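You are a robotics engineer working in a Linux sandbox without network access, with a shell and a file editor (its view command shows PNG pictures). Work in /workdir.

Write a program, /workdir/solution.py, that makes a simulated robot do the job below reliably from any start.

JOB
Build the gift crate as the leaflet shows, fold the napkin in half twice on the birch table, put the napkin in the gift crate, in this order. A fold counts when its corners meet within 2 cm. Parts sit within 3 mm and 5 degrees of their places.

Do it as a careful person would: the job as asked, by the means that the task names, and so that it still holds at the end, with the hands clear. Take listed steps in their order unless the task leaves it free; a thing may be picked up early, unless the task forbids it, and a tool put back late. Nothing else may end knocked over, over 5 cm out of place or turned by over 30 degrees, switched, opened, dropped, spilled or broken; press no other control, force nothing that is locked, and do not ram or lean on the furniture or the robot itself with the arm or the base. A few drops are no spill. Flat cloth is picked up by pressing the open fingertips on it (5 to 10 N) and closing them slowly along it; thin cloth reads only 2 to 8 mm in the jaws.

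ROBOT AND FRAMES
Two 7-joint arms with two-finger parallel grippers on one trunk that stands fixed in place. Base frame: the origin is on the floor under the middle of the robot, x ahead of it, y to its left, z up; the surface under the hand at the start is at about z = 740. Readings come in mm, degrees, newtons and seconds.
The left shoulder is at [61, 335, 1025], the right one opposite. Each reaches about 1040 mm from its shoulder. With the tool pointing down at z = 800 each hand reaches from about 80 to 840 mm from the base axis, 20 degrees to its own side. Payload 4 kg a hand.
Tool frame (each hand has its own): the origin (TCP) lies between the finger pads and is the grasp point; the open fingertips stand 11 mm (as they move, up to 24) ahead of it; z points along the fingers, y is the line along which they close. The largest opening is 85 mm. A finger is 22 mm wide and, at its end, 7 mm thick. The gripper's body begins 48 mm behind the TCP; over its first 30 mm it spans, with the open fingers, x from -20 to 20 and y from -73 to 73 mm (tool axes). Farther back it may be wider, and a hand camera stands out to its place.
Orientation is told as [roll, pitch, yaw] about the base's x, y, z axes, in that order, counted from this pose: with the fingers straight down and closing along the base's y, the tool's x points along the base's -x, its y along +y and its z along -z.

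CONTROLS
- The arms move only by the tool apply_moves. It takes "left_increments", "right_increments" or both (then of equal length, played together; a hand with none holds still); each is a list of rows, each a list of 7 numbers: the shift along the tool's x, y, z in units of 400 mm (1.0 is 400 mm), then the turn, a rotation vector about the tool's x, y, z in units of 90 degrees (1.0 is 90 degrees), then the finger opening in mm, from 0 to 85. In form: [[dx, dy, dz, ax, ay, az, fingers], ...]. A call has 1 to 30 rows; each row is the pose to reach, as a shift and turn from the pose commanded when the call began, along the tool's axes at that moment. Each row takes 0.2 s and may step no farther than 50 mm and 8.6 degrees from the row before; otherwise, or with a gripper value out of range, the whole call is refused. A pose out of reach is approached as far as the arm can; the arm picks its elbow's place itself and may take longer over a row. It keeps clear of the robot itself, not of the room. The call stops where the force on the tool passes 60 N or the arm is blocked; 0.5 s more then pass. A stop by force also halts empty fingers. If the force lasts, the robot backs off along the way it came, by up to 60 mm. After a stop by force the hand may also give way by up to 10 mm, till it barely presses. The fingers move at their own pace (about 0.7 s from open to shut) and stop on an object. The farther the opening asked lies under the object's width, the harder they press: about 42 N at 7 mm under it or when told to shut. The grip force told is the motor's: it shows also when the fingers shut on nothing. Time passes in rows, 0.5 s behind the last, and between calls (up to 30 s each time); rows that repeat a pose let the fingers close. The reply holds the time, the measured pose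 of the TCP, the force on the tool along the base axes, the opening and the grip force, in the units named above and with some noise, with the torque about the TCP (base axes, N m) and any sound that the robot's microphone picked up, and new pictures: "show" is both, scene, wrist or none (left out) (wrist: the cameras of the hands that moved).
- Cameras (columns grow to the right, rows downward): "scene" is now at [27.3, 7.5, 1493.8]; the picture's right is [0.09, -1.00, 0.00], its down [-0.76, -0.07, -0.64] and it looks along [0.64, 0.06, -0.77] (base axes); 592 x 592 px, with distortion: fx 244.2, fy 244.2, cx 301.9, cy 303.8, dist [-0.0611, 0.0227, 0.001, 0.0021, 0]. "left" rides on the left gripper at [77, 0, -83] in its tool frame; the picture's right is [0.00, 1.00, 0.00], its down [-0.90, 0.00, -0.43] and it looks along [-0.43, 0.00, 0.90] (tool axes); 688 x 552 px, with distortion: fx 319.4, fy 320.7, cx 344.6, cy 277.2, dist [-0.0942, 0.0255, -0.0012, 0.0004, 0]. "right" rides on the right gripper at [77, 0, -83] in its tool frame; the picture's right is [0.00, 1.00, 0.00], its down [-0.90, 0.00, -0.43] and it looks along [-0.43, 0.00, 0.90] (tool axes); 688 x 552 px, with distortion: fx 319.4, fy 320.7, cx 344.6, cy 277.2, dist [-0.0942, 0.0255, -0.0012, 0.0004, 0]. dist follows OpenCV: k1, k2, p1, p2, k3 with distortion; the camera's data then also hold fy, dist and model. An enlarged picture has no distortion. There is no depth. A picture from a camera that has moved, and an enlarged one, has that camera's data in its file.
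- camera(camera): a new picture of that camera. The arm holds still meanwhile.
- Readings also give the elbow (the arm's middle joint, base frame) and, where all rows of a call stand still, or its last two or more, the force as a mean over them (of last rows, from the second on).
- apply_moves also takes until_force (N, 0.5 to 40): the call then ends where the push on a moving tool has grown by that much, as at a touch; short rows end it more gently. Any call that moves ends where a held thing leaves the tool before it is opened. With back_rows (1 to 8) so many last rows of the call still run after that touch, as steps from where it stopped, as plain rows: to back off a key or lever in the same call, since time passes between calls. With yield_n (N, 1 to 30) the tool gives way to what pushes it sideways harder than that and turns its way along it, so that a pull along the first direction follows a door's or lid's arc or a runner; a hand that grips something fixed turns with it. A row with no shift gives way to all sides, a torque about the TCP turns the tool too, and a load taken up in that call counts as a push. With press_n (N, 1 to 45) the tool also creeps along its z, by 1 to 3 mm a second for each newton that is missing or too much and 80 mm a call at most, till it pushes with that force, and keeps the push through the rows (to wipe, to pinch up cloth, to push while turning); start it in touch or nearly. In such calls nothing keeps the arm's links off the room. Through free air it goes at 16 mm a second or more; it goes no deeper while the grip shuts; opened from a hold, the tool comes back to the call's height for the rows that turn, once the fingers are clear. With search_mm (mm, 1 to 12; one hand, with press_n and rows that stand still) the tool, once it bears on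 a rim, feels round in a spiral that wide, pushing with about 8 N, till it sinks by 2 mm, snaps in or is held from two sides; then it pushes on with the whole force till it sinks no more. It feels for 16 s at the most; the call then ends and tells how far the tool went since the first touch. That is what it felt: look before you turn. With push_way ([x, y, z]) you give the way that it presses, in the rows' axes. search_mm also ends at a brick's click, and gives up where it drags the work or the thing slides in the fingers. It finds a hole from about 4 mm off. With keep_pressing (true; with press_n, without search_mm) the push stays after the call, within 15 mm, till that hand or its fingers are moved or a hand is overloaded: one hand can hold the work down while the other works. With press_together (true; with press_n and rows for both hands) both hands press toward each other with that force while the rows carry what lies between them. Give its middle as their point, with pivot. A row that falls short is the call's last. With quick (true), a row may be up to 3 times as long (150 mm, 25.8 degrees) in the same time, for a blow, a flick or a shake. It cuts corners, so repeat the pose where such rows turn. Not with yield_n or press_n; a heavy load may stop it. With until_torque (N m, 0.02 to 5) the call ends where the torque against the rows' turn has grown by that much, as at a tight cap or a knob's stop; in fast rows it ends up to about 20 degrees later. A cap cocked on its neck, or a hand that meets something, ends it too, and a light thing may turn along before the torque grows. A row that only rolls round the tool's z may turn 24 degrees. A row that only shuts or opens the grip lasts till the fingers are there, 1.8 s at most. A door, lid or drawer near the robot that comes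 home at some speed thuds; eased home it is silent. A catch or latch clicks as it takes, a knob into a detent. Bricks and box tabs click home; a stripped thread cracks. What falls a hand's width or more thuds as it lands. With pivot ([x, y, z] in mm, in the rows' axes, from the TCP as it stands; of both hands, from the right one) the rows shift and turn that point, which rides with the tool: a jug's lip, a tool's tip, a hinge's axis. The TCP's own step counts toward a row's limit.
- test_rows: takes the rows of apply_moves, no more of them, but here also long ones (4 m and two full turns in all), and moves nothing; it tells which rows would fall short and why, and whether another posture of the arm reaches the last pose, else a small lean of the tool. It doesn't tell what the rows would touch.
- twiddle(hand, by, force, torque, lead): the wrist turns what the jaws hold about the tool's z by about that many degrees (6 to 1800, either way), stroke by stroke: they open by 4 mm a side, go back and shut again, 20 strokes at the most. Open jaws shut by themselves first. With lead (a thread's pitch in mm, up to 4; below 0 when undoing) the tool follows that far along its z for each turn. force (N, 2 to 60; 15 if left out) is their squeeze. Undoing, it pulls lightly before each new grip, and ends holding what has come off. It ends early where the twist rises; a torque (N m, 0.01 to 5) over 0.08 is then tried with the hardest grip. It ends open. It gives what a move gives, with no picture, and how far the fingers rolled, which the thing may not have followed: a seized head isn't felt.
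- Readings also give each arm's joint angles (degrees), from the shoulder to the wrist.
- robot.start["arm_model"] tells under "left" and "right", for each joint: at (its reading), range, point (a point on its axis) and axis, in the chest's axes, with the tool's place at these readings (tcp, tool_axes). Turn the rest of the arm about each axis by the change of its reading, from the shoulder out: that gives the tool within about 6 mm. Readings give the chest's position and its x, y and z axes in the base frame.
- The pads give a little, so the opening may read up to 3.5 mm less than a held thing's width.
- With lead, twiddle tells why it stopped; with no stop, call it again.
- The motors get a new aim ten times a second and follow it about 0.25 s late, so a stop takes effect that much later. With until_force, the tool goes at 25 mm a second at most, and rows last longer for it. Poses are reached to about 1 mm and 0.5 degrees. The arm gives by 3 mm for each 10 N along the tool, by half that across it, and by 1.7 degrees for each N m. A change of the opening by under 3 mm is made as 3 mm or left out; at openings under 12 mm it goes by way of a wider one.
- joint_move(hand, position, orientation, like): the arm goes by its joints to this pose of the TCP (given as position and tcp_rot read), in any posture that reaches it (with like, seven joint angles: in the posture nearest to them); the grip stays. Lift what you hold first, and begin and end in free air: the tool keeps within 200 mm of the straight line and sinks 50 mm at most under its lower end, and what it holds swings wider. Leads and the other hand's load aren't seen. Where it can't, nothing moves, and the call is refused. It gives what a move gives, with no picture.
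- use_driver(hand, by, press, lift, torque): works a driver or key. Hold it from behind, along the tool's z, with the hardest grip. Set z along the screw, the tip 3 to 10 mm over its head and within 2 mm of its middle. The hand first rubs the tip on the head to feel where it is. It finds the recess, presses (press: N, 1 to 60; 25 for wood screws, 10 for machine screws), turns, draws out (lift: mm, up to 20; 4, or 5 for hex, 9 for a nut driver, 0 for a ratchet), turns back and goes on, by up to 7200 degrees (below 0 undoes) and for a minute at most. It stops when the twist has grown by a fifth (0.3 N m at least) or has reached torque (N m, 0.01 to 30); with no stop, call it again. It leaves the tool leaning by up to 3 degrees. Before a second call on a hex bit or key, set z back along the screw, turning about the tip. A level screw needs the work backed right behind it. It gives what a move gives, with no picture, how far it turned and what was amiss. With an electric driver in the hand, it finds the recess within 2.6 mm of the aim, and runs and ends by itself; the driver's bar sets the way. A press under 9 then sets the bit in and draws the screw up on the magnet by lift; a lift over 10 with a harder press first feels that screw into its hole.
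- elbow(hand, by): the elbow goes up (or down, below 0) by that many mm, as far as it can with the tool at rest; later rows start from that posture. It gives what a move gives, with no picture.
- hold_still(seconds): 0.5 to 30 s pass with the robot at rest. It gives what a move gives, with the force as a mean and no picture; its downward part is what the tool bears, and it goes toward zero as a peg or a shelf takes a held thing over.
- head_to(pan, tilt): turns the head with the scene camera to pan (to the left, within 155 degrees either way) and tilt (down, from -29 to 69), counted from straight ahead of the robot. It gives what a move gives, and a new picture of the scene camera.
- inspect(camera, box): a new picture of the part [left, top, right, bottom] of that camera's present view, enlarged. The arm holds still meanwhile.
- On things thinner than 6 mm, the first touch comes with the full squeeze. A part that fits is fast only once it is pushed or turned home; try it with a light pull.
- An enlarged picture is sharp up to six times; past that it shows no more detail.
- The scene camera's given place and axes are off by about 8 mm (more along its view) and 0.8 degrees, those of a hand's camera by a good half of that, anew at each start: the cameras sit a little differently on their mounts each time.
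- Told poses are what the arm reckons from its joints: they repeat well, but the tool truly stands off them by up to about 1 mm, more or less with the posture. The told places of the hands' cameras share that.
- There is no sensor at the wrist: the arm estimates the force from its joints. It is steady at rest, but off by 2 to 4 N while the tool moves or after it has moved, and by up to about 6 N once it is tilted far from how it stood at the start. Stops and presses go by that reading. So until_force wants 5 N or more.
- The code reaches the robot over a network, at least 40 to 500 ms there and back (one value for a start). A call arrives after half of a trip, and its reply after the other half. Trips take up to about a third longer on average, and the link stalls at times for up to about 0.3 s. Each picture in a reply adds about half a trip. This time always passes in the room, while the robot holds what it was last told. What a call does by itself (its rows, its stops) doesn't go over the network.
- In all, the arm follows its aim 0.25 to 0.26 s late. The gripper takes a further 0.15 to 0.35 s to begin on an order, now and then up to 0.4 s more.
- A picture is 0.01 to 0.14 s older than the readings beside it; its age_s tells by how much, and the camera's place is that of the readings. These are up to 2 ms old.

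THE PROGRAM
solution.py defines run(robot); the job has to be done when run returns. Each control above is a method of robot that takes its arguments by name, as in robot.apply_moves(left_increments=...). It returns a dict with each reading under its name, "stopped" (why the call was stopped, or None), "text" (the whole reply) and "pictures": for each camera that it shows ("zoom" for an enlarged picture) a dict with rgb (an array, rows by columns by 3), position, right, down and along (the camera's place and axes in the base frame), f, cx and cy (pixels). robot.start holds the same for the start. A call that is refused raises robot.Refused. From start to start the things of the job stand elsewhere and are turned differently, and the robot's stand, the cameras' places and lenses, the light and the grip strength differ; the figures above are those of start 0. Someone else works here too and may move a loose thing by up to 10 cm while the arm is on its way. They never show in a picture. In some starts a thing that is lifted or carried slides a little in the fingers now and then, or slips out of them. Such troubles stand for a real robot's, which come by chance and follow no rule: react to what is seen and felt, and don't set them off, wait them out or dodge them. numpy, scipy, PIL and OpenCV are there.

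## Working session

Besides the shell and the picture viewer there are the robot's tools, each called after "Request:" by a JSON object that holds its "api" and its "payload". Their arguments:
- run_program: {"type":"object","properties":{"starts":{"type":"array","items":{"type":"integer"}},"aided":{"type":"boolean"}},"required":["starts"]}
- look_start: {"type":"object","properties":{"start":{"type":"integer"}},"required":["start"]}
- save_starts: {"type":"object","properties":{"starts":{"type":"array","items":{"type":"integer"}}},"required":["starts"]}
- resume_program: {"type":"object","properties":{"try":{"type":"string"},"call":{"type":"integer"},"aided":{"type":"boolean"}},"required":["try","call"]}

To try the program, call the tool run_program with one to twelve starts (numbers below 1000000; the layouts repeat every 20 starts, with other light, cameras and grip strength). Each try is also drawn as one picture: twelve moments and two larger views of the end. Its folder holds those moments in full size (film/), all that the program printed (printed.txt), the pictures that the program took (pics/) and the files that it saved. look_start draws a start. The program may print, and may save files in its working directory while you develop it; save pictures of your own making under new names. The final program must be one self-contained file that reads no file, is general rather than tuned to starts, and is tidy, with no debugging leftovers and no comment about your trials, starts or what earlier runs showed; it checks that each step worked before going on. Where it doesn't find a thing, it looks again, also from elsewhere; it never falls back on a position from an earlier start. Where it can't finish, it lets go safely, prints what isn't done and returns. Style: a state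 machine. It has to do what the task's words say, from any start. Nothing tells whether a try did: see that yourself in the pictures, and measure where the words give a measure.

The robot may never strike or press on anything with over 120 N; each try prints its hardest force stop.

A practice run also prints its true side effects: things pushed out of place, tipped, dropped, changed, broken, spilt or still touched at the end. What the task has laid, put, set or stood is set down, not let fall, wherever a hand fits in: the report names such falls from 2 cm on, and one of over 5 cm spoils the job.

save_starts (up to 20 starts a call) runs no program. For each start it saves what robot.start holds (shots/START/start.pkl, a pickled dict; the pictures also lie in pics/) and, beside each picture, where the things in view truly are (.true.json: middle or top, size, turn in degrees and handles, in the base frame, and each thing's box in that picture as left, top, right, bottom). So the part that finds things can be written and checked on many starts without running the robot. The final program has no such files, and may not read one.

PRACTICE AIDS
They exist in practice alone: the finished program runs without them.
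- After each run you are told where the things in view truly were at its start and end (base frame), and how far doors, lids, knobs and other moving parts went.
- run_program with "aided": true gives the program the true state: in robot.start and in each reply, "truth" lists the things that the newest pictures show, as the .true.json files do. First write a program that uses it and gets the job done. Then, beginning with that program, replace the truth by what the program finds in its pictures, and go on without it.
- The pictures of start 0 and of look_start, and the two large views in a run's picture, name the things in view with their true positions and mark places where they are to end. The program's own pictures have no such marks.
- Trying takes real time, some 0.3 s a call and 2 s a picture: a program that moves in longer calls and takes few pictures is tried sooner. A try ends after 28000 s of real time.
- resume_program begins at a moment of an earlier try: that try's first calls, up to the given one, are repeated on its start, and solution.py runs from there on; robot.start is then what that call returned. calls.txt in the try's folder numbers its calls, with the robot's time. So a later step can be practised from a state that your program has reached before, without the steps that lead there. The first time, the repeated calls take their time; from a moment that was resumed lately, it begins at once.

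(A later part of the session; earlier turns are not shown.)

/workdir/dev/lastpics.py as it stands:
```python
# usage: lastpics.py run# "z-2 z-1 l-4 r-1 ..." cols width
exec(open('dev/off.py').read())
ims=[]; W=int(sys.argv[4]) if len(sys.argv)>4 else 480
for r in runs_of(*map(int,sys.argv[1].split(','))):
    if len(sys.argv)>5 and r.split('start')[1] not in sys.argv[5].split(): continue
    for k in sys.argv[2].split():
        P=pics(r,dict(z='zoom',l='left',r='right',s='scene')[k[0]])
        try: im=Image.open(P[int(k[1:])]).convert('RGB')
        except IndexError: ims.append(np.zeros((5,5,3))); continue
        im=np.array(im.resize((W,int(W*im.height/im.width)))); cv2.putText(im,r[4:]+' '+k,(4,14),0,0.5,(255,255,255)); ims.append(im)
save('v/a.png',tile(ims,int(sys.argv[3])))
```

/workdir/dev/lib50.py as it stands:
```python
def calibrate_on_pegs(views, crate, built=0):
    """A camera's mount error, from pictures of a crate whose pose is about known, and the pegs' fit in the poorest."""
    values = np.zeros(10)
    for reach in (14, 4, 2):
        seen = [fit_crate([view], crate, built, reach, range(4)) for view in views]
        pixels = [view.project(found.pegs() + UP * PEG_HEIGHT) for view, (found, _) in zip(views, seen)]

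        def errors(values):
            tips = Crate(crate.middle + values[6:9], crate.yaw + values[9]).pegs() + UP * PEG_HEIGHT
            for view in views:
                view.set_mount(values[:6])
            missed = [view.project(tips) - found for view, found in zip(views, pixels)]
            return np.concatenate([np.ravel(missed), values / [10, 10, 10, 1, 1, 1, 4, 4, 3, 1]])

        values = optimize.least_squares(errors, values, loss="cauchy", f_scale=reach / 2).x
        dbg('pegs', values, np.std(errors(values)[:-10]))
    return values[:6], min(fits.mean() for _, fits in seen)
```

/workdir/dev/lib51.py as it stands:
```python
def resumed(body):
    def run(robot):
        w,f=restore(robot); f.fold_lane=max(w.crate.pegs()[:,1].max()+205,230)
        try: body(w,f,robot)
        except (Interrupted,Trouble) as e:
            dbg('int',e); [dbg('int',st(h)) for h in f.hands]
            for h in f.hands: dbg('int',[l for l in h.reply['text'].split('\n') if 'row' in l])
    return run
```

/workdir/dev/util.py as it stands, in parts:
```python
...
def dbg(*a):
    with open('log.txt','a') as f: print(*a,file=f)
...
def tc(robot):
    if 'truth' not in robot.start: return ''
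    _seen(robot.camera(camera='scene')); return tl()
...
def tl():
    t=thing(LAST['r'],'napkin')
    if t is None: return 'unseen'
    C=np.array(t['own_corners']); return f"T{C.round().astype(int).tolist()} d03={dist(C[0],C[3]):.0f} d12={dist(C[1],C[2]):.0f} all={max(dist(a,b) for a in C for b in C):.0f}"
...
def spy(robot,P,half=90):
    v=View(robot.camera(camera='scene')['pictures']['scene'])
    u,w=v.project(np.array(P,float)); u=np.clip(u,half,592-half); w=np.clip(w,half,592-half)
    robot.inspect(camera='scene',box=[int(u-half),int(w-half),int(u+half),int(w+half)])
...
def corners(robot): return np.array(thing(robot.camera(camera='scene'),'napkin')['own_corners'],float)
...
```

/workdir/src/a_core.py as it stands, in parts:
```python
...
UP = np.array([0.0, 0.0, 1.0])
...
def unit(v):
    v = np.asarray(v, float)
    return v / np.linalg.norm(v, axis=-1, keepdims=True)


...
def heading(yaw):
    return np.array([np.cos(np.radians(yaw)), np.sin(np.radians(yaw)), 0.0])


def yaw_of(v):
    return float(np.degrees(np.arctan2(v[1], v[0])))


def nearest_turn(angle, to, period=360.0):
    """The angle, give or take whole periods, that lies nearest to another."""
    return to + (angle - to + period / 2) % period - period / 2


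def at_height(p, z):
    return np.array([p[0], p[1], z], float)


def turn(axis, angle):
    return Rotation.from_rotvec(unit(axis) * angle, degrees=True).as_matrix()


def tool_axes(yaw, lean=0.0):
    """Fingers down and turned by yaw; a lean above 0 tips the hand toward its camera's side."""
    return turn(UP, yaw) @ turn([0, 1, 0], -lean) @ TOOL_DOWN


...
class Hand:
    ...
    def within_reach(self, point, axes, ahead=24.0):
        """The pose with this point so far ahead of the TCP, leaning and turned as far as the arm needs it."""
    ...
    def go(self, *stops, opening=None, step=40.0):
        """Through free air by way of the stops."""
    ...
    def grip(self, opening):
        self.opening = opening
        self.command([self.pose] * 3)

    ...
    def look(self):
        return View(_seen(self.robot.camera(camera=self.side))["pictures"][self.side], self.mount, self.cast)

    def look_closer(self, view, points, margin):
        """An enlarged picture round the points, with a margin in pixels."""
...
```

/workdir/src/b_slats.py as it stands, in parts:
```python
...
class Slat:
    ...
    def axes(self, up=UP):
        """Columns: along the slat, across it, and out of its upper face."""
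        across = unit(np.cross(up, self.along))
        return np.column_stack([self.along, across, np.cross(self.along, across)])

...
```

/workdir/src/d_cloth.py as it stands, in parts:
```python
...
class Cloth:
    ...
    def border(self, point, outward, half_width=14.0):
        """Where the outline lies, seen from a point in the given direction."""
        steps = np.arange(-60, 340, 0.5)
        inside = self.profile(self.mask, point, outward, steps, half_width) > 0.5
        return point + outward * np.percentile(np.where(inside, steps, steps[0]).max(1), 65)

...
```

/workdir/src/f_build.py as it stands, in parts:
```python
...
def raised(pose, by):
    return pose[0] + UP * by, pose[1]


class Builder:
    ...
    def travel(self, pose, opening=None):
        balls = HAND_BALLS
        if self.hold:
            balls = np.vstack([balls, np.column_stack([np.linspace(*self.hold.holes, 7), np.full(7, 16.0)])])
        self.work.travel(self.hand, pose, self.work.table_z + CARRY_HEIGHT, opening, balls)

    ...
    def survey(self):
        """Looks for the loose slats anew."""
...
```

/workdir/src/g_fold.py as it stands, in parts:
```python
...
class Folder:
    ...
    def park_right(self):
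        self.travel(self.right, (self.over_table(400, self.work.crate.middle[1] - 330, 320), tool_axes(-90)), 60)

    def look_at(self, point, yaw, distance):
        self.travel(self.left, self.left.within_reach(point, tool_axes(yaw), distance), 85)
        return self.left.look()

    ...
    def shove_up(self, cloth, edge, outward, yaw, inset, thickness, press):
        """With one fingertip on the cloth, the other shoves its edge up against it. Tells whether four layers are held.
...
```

```bash
cd /workdir && grep -n "^def " dev/old/lib52.py dev/old/lib51.py | cut -c1-170; sed -n '/^def transfer8/,/^def [a-z]*[0-9]*(/p' dev/old/lib52.py | cut -c1-200 | head -40; for n in 095 096 097 098 099 100 101 102 103 104 105 106; do d=$(ls -d runs/${n}_* | head -1); echo "## $d $(grep -h '^V=' $d/solution.py | tail -1 | cut -c1-100) $(tail -6 $d/solution.py | grep -o 'transfer[0-9]*' | head -1)"; python3 dev/uv.py $((10#$n)) hang down | tail -n +2 | tail -5 | tr -d '\n' | sed 's/  */ /g; s/ | /|/g' | cut -c1-220; echo; done
```

```text
dev/old/lib52.py:1:def press_read(f,hand,pose,force,opening):
dev/old/lib52.py:7:def plough3(f,hands,points,outward,yaws,leans,inset=30,margin=10,h=4.5,press=7,lag=1,last=12):
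dev/old/lib52.py:33:def transfer8(f,robot,h=3,inset=43,fin=14,press=7,margin=10,lean=35,look=False,dress='pw'):
dev/old/lib52.py:58:def iron(f,hand,edge,outward,yaw,z,opening=36,squeeze=15,press=6,cover=5,lean=0):
dev/old/lib52.py:72:def transfer9(f,robot,h=3,inset=43,q=65,press=7,margin=10,flip=0,look=True,end=50):
dev/old/lib52.py:87:def fold2s(f,robot,inset=30,near=45,height=20,over=4,h=2.0,tau=0,margin=10,press=7):
dev/old/lib51.py:1:def resumed(body):
dev/old/lib51.py:9:def plough(f,edge_points,outward,turns,leans,inset=30,margin=10,roll=3,press=7,stages=(0.6,0.3)):
dev/old/lib51.py:29:def tilt(carry,angle):
dev/old/lib51.py:31:def pat(f,hand,points,yaw=90,force=8):
dev/old/lib51.py:37:def transfer(f,robot,inset=30):
dev/old/lib51.py:51:def zfold(f,robot,inset=30,peak=130,short=4):
dev/old/lib51.py:69:def transfer2(f,robot,inset=30):
dev/old/lib51.py:82:def hang2(f,robot,out=9,opening=50,press=7,leans=(4,-2),lane=290,inset=11,stretch=2):
dev/old/lib51.py:97:def transfer3(f,robot,inset=30,ends=(14,14),leans=(12,-5),roll=3,real=False):
dev/old/lib51.py:107:def sideview(f,p,yaw,lean,d=60):
dev/old/lib51.py:110:def plough1(f,hand,p,outward,yaw,inset=30,margin=10,roll=3,press=7,last=0.0):
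dev/old/lib51.py:119:def longpat(f,hand,p,yaw,secs,opening=0,force=10):
dev/old/lib51.py:123:def to_half(w,f,skew=(0,0)):
dev/old/lib51.py:133:def fold2(f,robot,inset=30,near=12,height=8,over=0,peak=130):
dev/old/lib51.py:148:def transfer4(f,robot,inset=30,ends=(18,14),leans=(12,-5),roll=3):
dev/old/lib51.py:157:def fold2b(f,robot,inset=30,near=12,height=25,over=0,peak=130,tau=45,opening=36,away=(35,5),leans=(-11,7),look=False):
dev/old/lib51.py:176:def patF(f,robot,inward,offsets,yaw=180,force=8,z=0):
dev/old/lib51.py:186:def transfer5(f,robot,flip,fin=16,height=8,inset=30,leans=(8,-10),roll=4):
dev/old/lib51.py:202:def fold2c(f,robot,inset=30,near=12,height=20,over=3,tau=0,leans=(-11,7),roll=None):
dev/old/lib51.py:219:def transfer6(f,robot,inset=36,ends=(14,14),roll=5,press=7,lift=72):
dev/old/lib51.py:229:def plough2(f,points,outwards,yaws,insets=(30,30),margin=10,rolls=(3,3),press=7,leans=(0,0)):
dev/old/lib51.py:246:def hang3(f,robot,insets=(20,30),lane=300,stretch=2):
dev/old/lib51.py:260:def transfer7(f,robot,spine,insets=(24,30),at=12,lift=72):
def transfer8(f,robot,h=3,inset=43,fin=14,press=7,margin=10,lean=35,look=False,dress='pw'):
    L=f.left; C=corners(robot); cloth=f.survey(at_height(C.mean(0)+[75,-70,0],740),200,5); ahead,aside=cloth.ahead,cloth.aside
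    F=np.array([np.median(C[:,0]),np.median(C[:,1])-fin,743])
    ax,=plough3(f,[L],[F],-ahead,[90],[0],inset=inset,h=h,press=press,margin=margin)
    t=L.tip.copy(); crate=f.work.crate; yaw=nearest_turn(crate.yaw,0,90)
    def at(p,a): return L.within_reach(p,a)
    def tilt(s,a=ax,x=ahead): return turn(x,lean*s)@a
    d=(ahead-aside)/2**.5
    L.go(at(t+d*10+UP*30,ax),step=12); dbg('up30',L.width,tc(robot))
    L.go(at(t+d*90+UP*150,tilt(.6)),at(t+d*140+UP*245,tilt(1)),step=14); dbg('hang',L.width,tc(robot))
    if look: spy(robot,L.tip-UP*90,70)
    f.travel(f.right,(f.over_table(400,crate.middle[1]-330,320),tool_axes(-90)),60)
    A,S=heading(yaw),heading(yaw+90); a2=tool_axes(yaw+90)
    def stop(k,hh,s): return at(crate.middle+A*(k-48)+S*(62-k)+UP*hh,tilt(s,a2,A))
    L.go(stop(85,245,1),step=20); L.go(stop(105,195,1),step=14)
    if look: spy(robot,L.tip-UP*90,70)
    L.go(stop(85,160,.85),stop(45,100,.55),stop(12,40,.2),stop(0,8,0),step=12); dbg('down',L.width,tc(robot))
    L.grip(36); L.go(raised(L.pose,80),step=15); dbg('IN',tc(robot),crate.middle,yaw)
    def spot(k,s,hh): return at(crate.middle+A*(k-48)+S*(62-s)+UP*hh,a2)
    for d in dress:
        if d=='p':
            L.go(spot(-12,0,50),opening=0); L.go(spot(-12,0,14),step=12); L.feel(*spot(-12,0,-6),7); L.go(spot(-12,0,50),step=15); dbg('pat',tc(robot))
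        if d=='w':
            L.go(spot(30,0,50),opening=0); L.go(spot(30,0,14),step=12); L.feel(*spot(30,0,-6),5); z=L.tip[2]-crate.middle[2]+3; L.go(spot(30,0,z),spot(-22,0,z),spot(-22,0,50),step=8); dbg('wipe',z,tc(
    f.look_at(crate.middle-A*40+S*50,90,70)
def iron(f,hand,edge,outward,yaw,z,opening=36,squeeze=15,press=6,cover=5,lean=0):
## runs/095_start160  transfer5
start176 VAR 16 {tau: 0, height: 20, away: (25, 15), inset: 40} {flip: False, fin: 38, height: 18} plo [2.7, half -2,2,1 -9,10,8 plo [12.0, 4,-5,0|-18,0,5|-5,-14,24 =28 dow 144,110,11|134,117,25|131,106,43 =182 IN 143,13

## runs/096_start160  transfer6
start176 VAR 16 {inset: 30} {inset: 40, press: 12} (0, -7) plo [2.3, half 8,2,1 -14,26,0 plo [10.5, 5,-6,0|-5,-5,15|-110,-75,24 =136 dow 4,3,0|3,-6,14|26,1,12 =29 IN 4,3,0|3,-6,14|26,1,13 =29

## runs/097_start143  transfer7
 int an arm fell short int t=258.4 left p=[179.3 353.7 943.1] rot=[4.7, 2.3, -178.9] F=[2.2, -1.8, 0.6] w=1.7 q=[-3, -22, 14, 143, 0, int t=258.4 right p=[204.9 241.9 953.9] rot=[4.2, 2.5, 0.7] F=[-1.0, 1.2, -2.1] w=1.7 

## runs/098_start167  

## runs/099_start167  

## runs/100_start167 V=dict() transfer8
 plo [10.6] 9,-2,1|9,0,14|1,-7,15 =17 han 10,-2,0|9,0,15|0,-6,15 =18 dow 10,-2,0|9,0,15|0,-6,15 =18 IN 10,-2,0|9,0,15|0,-6,15 =18

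## runs/101_start167 V=dict(inset=43,h=3) transfer8
 plo [5.3] 12,-2,5|21,5,6|14,-4,36 =39 han -3,-7,13|3,1,20|-19,-13,40 =46 dow 10,3,9|2,12,12|16,6,41 =44 IN 10,9,0|2,18,5|6,6,28 =29

## runs/102_start167  

## runs/103_start167 V=dict() transfer8
 plo [4.6] 10,1,2|20,6,8|-22,2,20 =44 han 7,1,8|11,5,19|-29,-1,4 =43 dow -2,11,3|-6,20,10|1,-21,20 =43 IN 2,11,0|-5,19,1|4,-10,29 =42

## runs/104_start167 V=dict(inset=60,dress='wp') transfer8
 plo [7.6] 9,1,4|17,10,8|-9,3,15 =28 han 4,1,10|5,11,17|-17,1,9 =25 dow -1,10,7|-12,14,13|-2,-8,18 =25 IN -1,11,2|-10,18,1|-20,-8,13 =30

## runs/105_start167 V=dict() transfer9
 plo [3.0] 9,-2,0|7,-3,16|-2,-16,15 =23 han 18,20,13|10,45,14|6,49,33 =59 dow 14,-3,0|8,0,15|2,-13,16 =22 IN 14,-3,0|8,0,15|3,-11,15 =20

## runs/106_start167 V=dict(flip=1) transfer9
 plo [9.9] 9,-3,0|8,-3,15|-1,-12,15 =20 han 33,21,13|27,48,14|17,47,26 =57 dow -22,-9,8|-25,-24,-5|-10,-44,-6 =46 IN -23,-8,8|-27,-24,-3|-12,-45,-4 =47
```

```bash
cd /workdir && mv dev/lib50.py dev/bare.py && sed -i 's#dev/lib38.py \$(ls dev/lib5\*.py 2>/dev/null)#dev/lib38.py dev/bare.py $(ls dev/lib5*.py 2>/dev/null)#' dev/var && cat > dev/lib53.py <<'E'
def side(f,P,d=200,lean=55,half=110):
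    R=f.right; f.travel(R,R.within_reach(P,tool_axes(90,lean),d),85); v=R.look(); R.look_closer(v,np.array([P+[-half,0,0],P+[half,0,0]]),0)
def tipzoom(L):
    v=L.look(); L.look_closer(v,np.array([L.tip+L.axes[:,1]*45,L.tip-L.axes[:,1]*45]),0)
def transfer10(f,robot,q=48,tilt=1.0,inset=43,h=3,press=7,look=True,end=42):
    global FOUR_LAYERS
    FOUR_LAYERS=(2.0,14); L=f.left; w=f.work
    C=corners(robot); cloth=f.survey(at_height(C.mean(0)+[75,-45,0],740),200,5); ahead,aside=cloth.ahead,cloth.aside
    corner=cloth.border(cloth.middle+ahead*45,aside); edge=cloth.border(corner-aside*q,ahead,10); off=(edge-cloth.middle)@aside
    if not f.shove_up(cloth,edge,ahead,90,inset,h,press): return
    if look: tipzoom(L)
    a=np.degrees(np.arctan2(off,70))*tilt; t=L.tip; ax=L.axes
    back=-(ahead*np.cos(np.radians(a))+aside*np.sin(np.radians(a)))
    top=175+abs(a)*0.9
    L.go(*(L.within_reach(t+back*b+UP*u,turn(-ahead,a*s)@ax) for b,u,s in ((8,30,0.1),(70,115,0.6),(100,top,1))),step=13)
    dbg('hang',L.width,a,tc(robot))
    yaw=nearest_turn(w.crate.yaw,0,90); A,S=heading(yaw),heading(yaw+90); trail=S-A*np.tan(np.radians(a))
    def over(k,hh,s): return L.within_reach(w.crate.middle+A*off-S*end+trail*(k+end)*np.cos(np.radians(a))+UP*hh,turn(S,a*s)@tool_axes(yaw))
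    L.go(over(160,top,1),step=20); dbg('hang',L.width,tc(robot))
    if look: side(f,L.tip-UP*80,230,60); f.park_right()
    L.go(*(over(*s) for s in ((150,top-45,.9),(96,80,.5),(0,55,.3),(12-end,36,.15),(-end,8,0))),step=12); dbg('down',L.width,tc(robot))
    L.grip(36); L.go(raised(L.pose,80),step=15); f.look_at(w.crate.middle,0,140); dbg('END',tl())
E
cat > dev/e60.py <<'E'
@resumed
def run(w,f,robot):
    w.built=10; transfer10(f,robot,**V)
E
bash dev/mark 113; bash dev/rs e60 113_start228 "V=dict(q=65,tilt=0)"
```

```text
runs/113_start220: 
runs/113_start221: built=374 flat=445 half=476 quarter=509 quarter=535 
runs/113_start222: built=318 flat=388 half=418 quarter=452 
runs/113_start223: built=325 flat=394 half=425 quarter=456 quarter=478 
runs/113_start224: built=322 flat=389 half=417 quarter=449 
runs/113_start225: built=299 flat=363 half=393 quarter=427 
runs/113_start226: built=359 flat=425 
runs/113_start227: built=299 flat=368 half=392 quarter=426 quarter=450 
runs/113_start228: built=351 built=369 flat=439 half=469 quarter=501 
runs/113_start229: built=280 flat=349 flat=383 half=410 quarter=444 
runs/113_start230: built=289 flat=358 half=389 quarter=420 quarter=445 quarter=471 quarter=497 quarter=523 quarter=549 
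runs/113_start231: built=305 flat=369 flat=394 half=425 quarter=459 quarter=485 quarter=509 quarter=536 
```

Request:
{"api": "resume_program", "payload": {"try": "113_start228", "call": 501, "aided": true}}

```text
start 228: the program ran to its end; ended at 777 s after 38 calls; force stops 0; side effects: none; picture: runs/114_start228/film.png
truly, at the start (base frame, mm): gift crate middle [404.0, -46.0, 770.0], turned -92.0 degrees; purple slat middle [237.0, -272.0, 752.0], turned 94.0 degrees; purple slat middle [284.0, -320.0, 752.0], turned -90.0 degrees; orange slat middle [461.0, -318.0, 752.0], turned -90.0 degrees; orange slat middle [497.0, -320.0, 752.0], turned -90.0 degrees; purple slat middle [319.0, -322.0, 752.0], turned -90.0 degrees; purple slat middle [355.0, -318.0, 752.0], turned -90.0 degrees; orange slat middle [532.0, -322.0, 752.0], turned -90.0 degrees; orange slat middle [707.0, -320.0, 744.0], turned -62.0 degrees; purple slat middle [390.0, -320.0, 752.0], turned -90.0 degrees; purple slat middle [426.0, -322.0, 752.0], turned -90.0 degrees; napkin middle [657.0, 411.0, 759.0], its own corners [[565.0, 490.0, 745.0], [593.0, 310.0, 756.0], [746.0, 329.0, 745.0], [724.0, 509.0, 745.0]], 30% lying open; birch table top [498.0, 100.0, 740.0], turned -90.0 degrees; gift crate top [404.0, -46.0, 751.0], turned -92.0 degrees; crate leaflet middle [666.0, 60.0, 873.0], turned -91.0 degrees; slat board middle [408.0, -320.0, 744.0], turned -90.0 degrees
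truly, at the end (base frame, mm): gift crate middle [405.0, -46.0, 770.0], turned -93.0 degrees; purple slat middle [301.0, -41.0, 791.0], turned 87.0 degrees; purple slat middle [508.0, -51.0, 791.0], turned -93.0 degrees; orange slat middle [410.0, 58.0, 764.0], turned 177.0 degrees; orange slat middle [401.0, -150.0, 764.0], turned 177.0 degrees; purple slat middle [509.0, -50.0, 773.0], turned -92.0 degrees; purple slat middle [301.0, -41.0, 773.0], turned -93.0 degrees; orange slat middle [409.0, 58.0, 782.0], turned 177.0 degrees; orange slat middle [400.0, -149.0, 782.0], turned 177.0 degrees; purple slat middle [509.0, -51.0, 755.0], turned -93.0 degrees; purple slat middle [300.0, -40.0, 755.0], turned -93.0 degrees; napkin middle [407.0, -46.0, 757.0], its own corners [[505.0, -3.0, 761.0], [500.0, 12.0, 757.0], [495.0, 9.0, 758.0], [490.0, 17.0, 752.0]], 26% lying open; birch table top [498.0, 100.0, 740.0], turned -90.0 degrees; gift crate top [405.0, -46.0, 751.0], turned -93.0 degrees; crate leaflet middle [666.0, 60.0, 873.0], turned -91.0 degrees; slat board middle [408.0, -320.0, 744.0], turned -90.0 degrees
```

```bash
cd /workdir; python3 dev/uv.py 114 hang down; rm -f v/a.png; python3 dev/lastpics.py 114 "z0 z1 l-1" 3 620
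```

```text
start228 
   plo 2.8 4,1,1 | 11,9,1 | 4,4,6  =14
   han 18,-2,32 | 22,38,17 | 16,37,24  =47
   han 30,9,34 | 27,30,17 | 22,31,24  =46
   dow 16,-19,9 | 10,-5,5 | 5,-8,5  =27
   END 16,-19,9 | 10,-5,5 | 5,-8,6  =27
```

View /workdir/v/a.png

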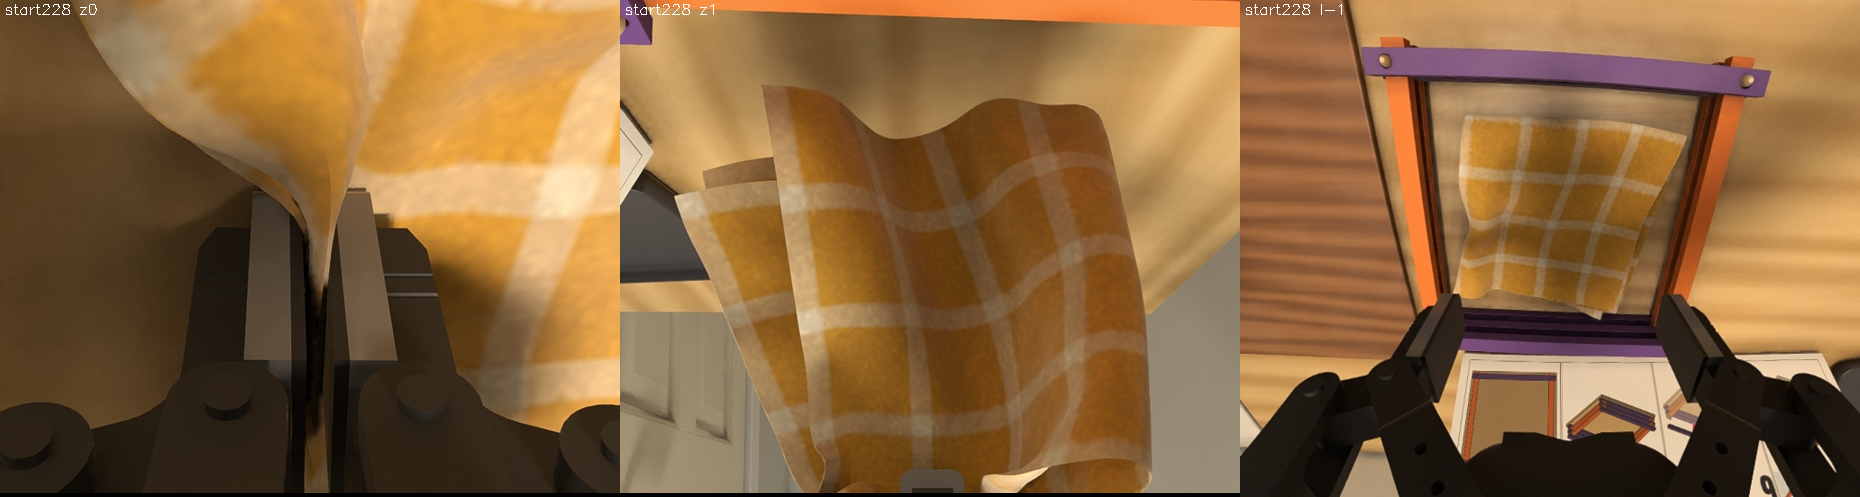

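```bash
cd /workdir && bash dev/rs e60 113_start228 "V=dict(q=22,tilt=0)"
```

```text
(no output)
```

Request:
{"api": "resume_program", "payload": {"try": "113_start228", "call": 501, "aided": true}}

```text
start 228: the program ran to its end; ended at 780 s after 38 calls; force stops 0; side effects: none; picture: runs/115_start228/film.png
truly, at the start (base frame, mm): gift crate middle [404.0, -46.0, 770.0], turned -92.0 degrees; purple slat middle [237.0, -272.0, 752.0], turned 94.0 degrees; purple slat middle [284.0, -320.0, 752.0], turned -90.0 degrees; orange slat middle [461.0, -318.0, 752.0], turned -90.0 degrees; orange slat middle [497.0, -320.0, 752.0], turned -90.0 degrees; purple slat middle [319.0, -322.0, 752.0], turned -90.0 degrees; purple slat middle [355.0, -318.0, 752.0], turned -90.0 degrees; orange slat middle [532.0, -322.0, 752.0], turned -90.0 degrees; orange slat middle [707.0, -320.0, 744.0], turned -62.0 degrees; purple slat middle [390.0, -320.0, 752.0], turned -90.0 degrees; purple slat middle [426.0, -322.0, 752.0], turned -90.0 degrees; napkin middle [657.0, 411.0, 759.0], its own corners [[565.0, 490.0, 745.0], [593.0, 310.0, 756.0], [746.0, 329.0, 745.0], [724.0, 509.0, 745.0]], 30% lying open; birch table top [498.0, 100.0, 740.0], turned -90.0 degrees; gift crate top [404.0, -46.0, 751.0], turned -92.0 degrees; crate leaflet middle [666.0, 60.0, 873.0], turned -91.0 degrees; slat board middle [408.0, -320.0, 744.0], turned -90.0 degrees
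truly, at the end (base frame, mm): gift crate middle [405.0, -46.0, 770.0], turned -93.0 degrees; purple slat middle [301.0, -41.0, 791.0], turned 87.0 degrees; purple slat middle [508.0, -51.0, 791.0], turned -93.0 degrees; orange slat middle [410.0, 58.0, 764.0], turned 177.0 degrees; orange slat middle [401.0, -150.0, 764.0], turned 177.0 degrees; purple slat middle [509.0, -51.0, 773.0], turned -92.0 degrees; purple slat middle [301.0, -41.0, 773.0], turned -93.0 degrees; orange slat middle [409.0, 58.0, 782.0], turned 177.0 degrees; orange slat middle [400.0, -149.0, 782.0], turned 177.0 degrees; purple slat middle [509.0, -51.0, 755.0], turned -93.0 degrees; purple slat middle [300.0, -40.0, 755.0], turned -93.0 degrees; napkin middle [431.0, -22.0, 764.0], its own corners [[497.0, 32.0, 752.0], [499.0, 35.0, 753.0], [498.0, 28.0, 753.0], [473.0, 37.0, 751.0]], 17% lying open; birch table top [498.0, 100.0, 740.0], turned -90.0 degrees; gift crate top [405.0, -46.0, 751.0], turned -93.0 degrees; crate leaflet middle [666.0, 60.0, 873.0], turned -91.0 degrees; slat board middle [408.0, -320.0, 744.0], turned -90.0 degrees
```

```bash
cd /workdir && bash dev/rs e60 113_start228 "V=dict(q=118,tilt=1)"
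```

```text
(no output)
```

Request:
{"api": "resume_program", "payload": {"try": "113_start228", "call": 501, "aided": true}}

```text
start 228: the program ran to its end; ended at 776 s after 37 calls; force stops 0; side effects: none; picture: runs/116_start228/film.png
truly, at the start (base frame, mm): gift crate middle [404.0, -46.0, 770.0], turned -92.0 degrees; purple slat middle [237.0, -272.0, 752.0], turned 94.0 degrees; purple slat middle [284.0, -320.0, 752.0], turned -90.0 degrees; orange slat middle [461.0, -318.0, 752.0], turned -90.0 degrees; orange slat middle [497.0, -320.0, 752.0], turned -90.0 degrees; purple slat middle [319.0, -322.0, 752.0], turned -90.0 degrees; purple slat middle [355.0, -318.0, 752.0], turned -90.0 degrees; orange slat middle [532.0, -322.0, 752.0], turned -90.0 degrees; orange slat middle [707.0, -320.0, 744.0], turned -62.0 degrees; purple slat middle [390.0, -320.0, 752.0], turned -90.0 degrees; purple slat middle [426.0, -322.0, 752.0], turned -90.0 degrees; napkin middle [657.0, 411.0, 759.0], its own corners [[565.0, 490.0, 745.0], [593.0, 310.0, 756.0], [746.0, 329.0, 745.0], [724.0, 509.0, 745.0]], 30% lying open; birch table top [498.0, 100.0, 740.0], turned -90.0 degrees; gift crate top [404.0, -46.0, 751.0], turned -92.0 degrees; crate leaflet middle [666.0, 60.0, 873.0], turned -91.0 degrees; slat board middle [408.0, -320.0, 744.0], turned -90.0 degrees
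truly, at the end (base frame, mm): gift crate middle [405.0, -46.0, 770.0], turned -93.0 degrees; purple slat middle [301.0, -41.0, 791.0], turned 87.0 degrees; purple slat middle [508.0, -51.0, 791.0], turned -93.0 degrees; orange slat middle [410.0, 58.0, 764.0], turned 177.0 degrees; orange slat middle [401.0, -150.0, 764.0], turned 177.0 degrees; purple slat middle [509.0, -51.0, 773.0], turned -92.0 degrees; purple slat middle [301.0, -41.0, 773.0], turned -93.0 degrees; orange slat middle [409.0, 59.0, 782.0], turned 177.0 degrees; orange slat middle [400.0, -149.0, 782.0], turned 177.0 degrees; purple slat middle [509.0, -51.0, 755.0], turned -93.0 degrees; purple slat middle [300.0, -40.0, 755.0], turned -93.0 degrees; napkin middle [390.0, -37.0, 758.0], its own corners [[476.0, 44.0, 755.0], [499.0, 4.0, 753.0], [484.0, 9.0, 754.0], [378.0, 54.0, 752.0]], 28% lying open; birch table top [498.0, 100.0, 740.0], turned -90.0 degrees; gift crate top [405.0, -46.0, 751.0], turned -93.0 degrees; crate leaflet middle [666.0, 60.0, 873.0], turned -91.0 degrees; slat board middle [408.0, -320.0, 744.0], turned -90.0 degrees
```

```bash
cd /workdir; python3 dev/uv.py 115,116 hang down; rm -f v/a.png; python3 dev/lastpics.py 115,116 "z0 z1 l-1" 3 520
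```

```text
start228 
   plo 3.2 2,2,1 | 8,11,1 | 3,6,7  =14
   han 1,1,2 | 7,14,3 | 2,22,13  =26
   han 2,-1,1 | 8,11,0 | 5,15,12  =20
   dow 25,-4,0 | 27,-2,1 | 27,-11,1  =30
   END 24,-4,1 | 26,-1,2 | 25,-8,2  =27
start228 
   plo 3.2 3,2,1 | 8,8,1 | -4,5,5  =13
   han 10,11,6 | 14,-8,28 | 19,10,41  =46
   han 18,13,8 | 22,-8,31 | 31,13,44  =55
   dow 97,-7,4 | 122,-46,1 | 107,-41,1  =130
   END 98,-7,3 | 123,-46,1 | 108,-41,2  =131
```

View /workdir/v/a.png

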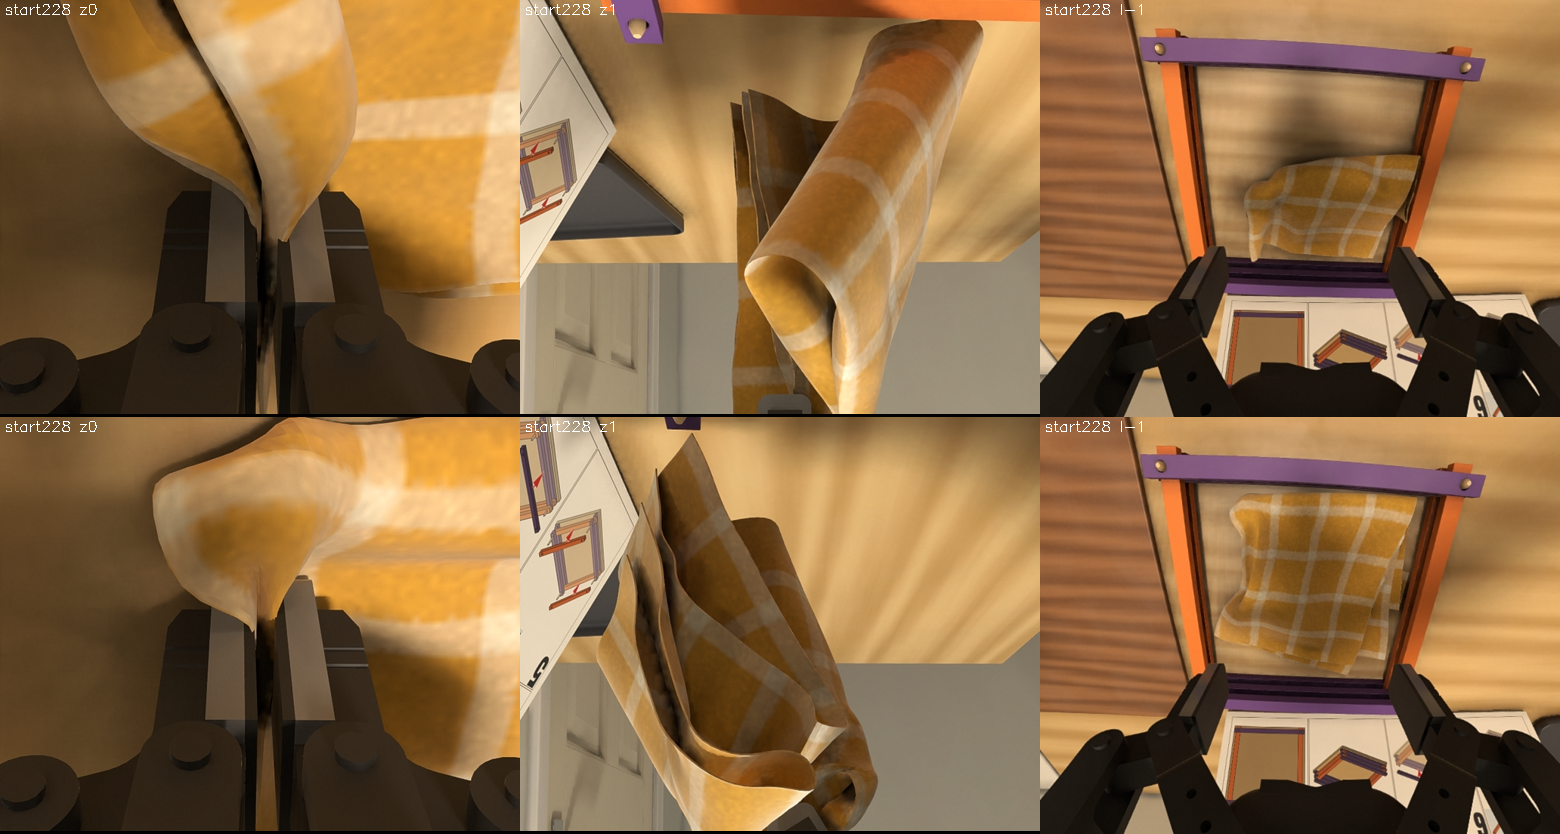

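```bash
cd /workdir && cat >> dev/lib53.py <<'E'
def plough_q(f,robot,q,inset=43,h=3,press=7):
    global FOUR_LAYERS
    FOUR_LAYERS=(2.0,14)
    C=corners(robot); cloth=f.survey(at_height(C.mean(0)+[75,-45,0],740),200,5); ahead,aside=cloth.ahead,cloth.aside
    corner=cloth.border(cloth.middle+ahead*45,aside); edge=cloth.border(corner-aside*q,ahead,10); off=(edge-cloth.middle)@aside
    f.shove_up(cloth,edge,ahead,90,inset,h,press); return cloth,off
def transfer11(f,robot,q=60,end=42,low=12,lead=170,look=True,over=66):
    L=f.left; w=f.work; cloth,off=plough_q(f,robot,q)
    yaw=nearest_turn(w.crate.yaw,0,90); A,S=heading(yaw),heading(yaw+90)
    p0=at_height(L.tip,740+low); p3=at_height(w.crate.middle+A*off+S*160,740+low)
    s=np.linspace(0,1,200)[:,None]; B=(1-s)**3*p0+3*s*(1-s)**2*(p0+cloth.ahead*lead)+3*s*s*(1-s)*(p3+S*110)+s**3*p3
    def at(k,hh): return w.crate.middle+A*off+S*k+UP*hh
    for a,b in zip([p3,at(112,over-11),at(80,over-11),at(0,50),at(12-end,36)],[at(112,over-11),at(80,over-11),at(0,50),at(12-end,36),at(-end,8)]): B=np.vstack([B,np.linspace(a,b,20)[1:]])
    tail=(p0-cloth.ahead*50)[:2]; P=[]
    for p in B:
        d=unit(p[:2]-tail); tail=p[:2]-d*50; P.append(L.within_reach(p,tool_axes(yaw_of(d)+90)))
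    L.go(*P[:200:10],P[199],step=10); dbg('hang',L.width,L.tip,tc(robot))
    if look: spy(robot,L.tip+S*60,60)
    L.go(*P[200:238:6],P[237],step=10); dbg('hang',L.width,L.tip,tc(robot))
    if look: spy(robot,L.tip+S*60,60)
    L.go(*P[238::6],P[-1],step=10); dbg('down',L.width,tc(robot))
    L.grip(36); L.go(raised(L.pose,80),step=15); f.look_at(w.crate.middle,0,140); dbg('END',tl())
E
sed -i 's/transfer10(f,robot,\*\*V)/T(f,robot,**V)/' dev/e60.py; bash dev/rs e60 113_start228 "T=transfer11; V=dict()"
```

```text
(no output)
```

Request:
{"api": "resume_program", "payload": {"try": "113_start228", "call": 501, "aided": true}}

```text
start 228: the program ran to its end; ended at 772 s after 34 calls; force stops 0; side effects: none; picture: runs/117_start228/film.png
truly, at the start (base frame, mm): gift crate middle [404.0, -46.0, 770.0], turned -92.0 degrees; purple slat middle [237.0, -272.0, 752.0], turned 94.0 degrees; purple slat middle [284.0, -320.0, 752.0], turned -90.0 degrees; orange slat middle [461.0, -318.0, 752.0], turned -90.0 degrees; orange slat middle [497.0, -320.0, 752.0], turned -90.0 degrees; purple slat middle [319.0, -322.0, 752.0], turned -90.0 degrees; purple slat middle [355.0, -318.0, 752.0], turned -90.0 degrees; orange slat middle [532.0, -322.0, 752.0], turned -90.0 degrees; orange slat middle [707.0, -320.0, 744.0], turned -62.0 degrees; purple slat middle [390.0, -320.0, 752.0], turned -90.0 degrees; purple slat middle [426.0, -322.0, 752.0], turned -90.0 degrees; napkin middle [657.0, 411.0, 759.0], its own corners [[565.0, 490.0, 745.0], [593.0, 310.0, 756.0], [746.0, 329.0, 745.0], [724.0, 509.0, 745.0]], 30% lying open; birch table top [498.0, 100.0, 740.0], turned -90.0 degrees; gift crate top [404.0, -46.0, 751.0],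 turned -92.0 degrees; crate leaflet middle [666.0, 60.0, 873.0], turned -91.0 degrees; slat board middle [408.0, -320.0, 744.0], turned -90.0 degrees
truly, at the end (base frame, mm): gift crate middle [405.0, -46.0, 770.0], turned -93.0 degrees; purple slat middle [301.0, -41.0, 791.0], turned 87.0 degrees; purple slat middle [508.0, -51.0, 791.0], turned -93.0 degrees; orange slat middle [410.0, 58.0, 764.0], turned 177.0 degrees; orange slat middle [401.0, -150.0, 764.0], turned 177.0 degrees; purple slat middle [509.0, -51.0, 773.0], turned -92.0 degrees; purple slat middle [301.0, -41.0, 773.0], turned -93.0 degrees; orange slat middle [409.0, 58.0, 782.0], turned 177.0 degrees; orange slat middle [400.0, -149.0, 782.0], turned 177.0 degrees; purple slat middle [509.0, -51.0, 755.0], turned -93.0 degrees; purple slat middle [300.0, -40.0, 755.0], turned -93.0 degrees; napkin middle [403.0, -34.0, 757.0], its own corners [[488.0, 29.0, 752.0], [497.0, 23.0, 752.0], [495.0, 18.0, 754.0], [471.0, 48.0, 761.0]], 27% lying open; birch table top [498.0, 100.0, 740.0], turned -90.0 degrees; gift crate top [405.0, -46.0, 751.0], turned -93.0 degrees; crate leaflet middle [666.0, 60.0, 873.0], turned -91.0 degrees; slat board middle [408.0, -320.0, 744.0], turned -90.0 degrees
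```

```bash
cd /workdir; python3 dev/uv.py 117 hang down; grep "^hang" runs/117*/log.txt; rm -f v/a.png; python3 dev/lastpics.py 117 "z0 z1 l-1" 3 520
```

```text
start228 
   plo 3.2 1,3,1 | 7,13,1 | 1,6,5  =15
   han -5,-4,0 | -9,-11,1 | -13,-5,5  =15
   han -12,-4,1 | -19,-10,0 | -21,-5,2  =22
   dow 18,-18,-9 | 27,-24,-9 | 25,-30,-6  =40
   END 18,-18,-9 | 27,-24,-9 | 25,-29,-7  =39
hang 2.8 [424.31 113.64 752.2 ] T[[510, 218, 741], [517, 214, 742], [511, 210, 746], [506, 223, 741]] d03=6 d12=8 all=15
hang 2.8 [421.8   33.56 806.3 ] T[[504, 108, 742], [510, 101, 741], [505, 99, 743], [500, 120, 741]] d03=13 d12=6 all=22
```

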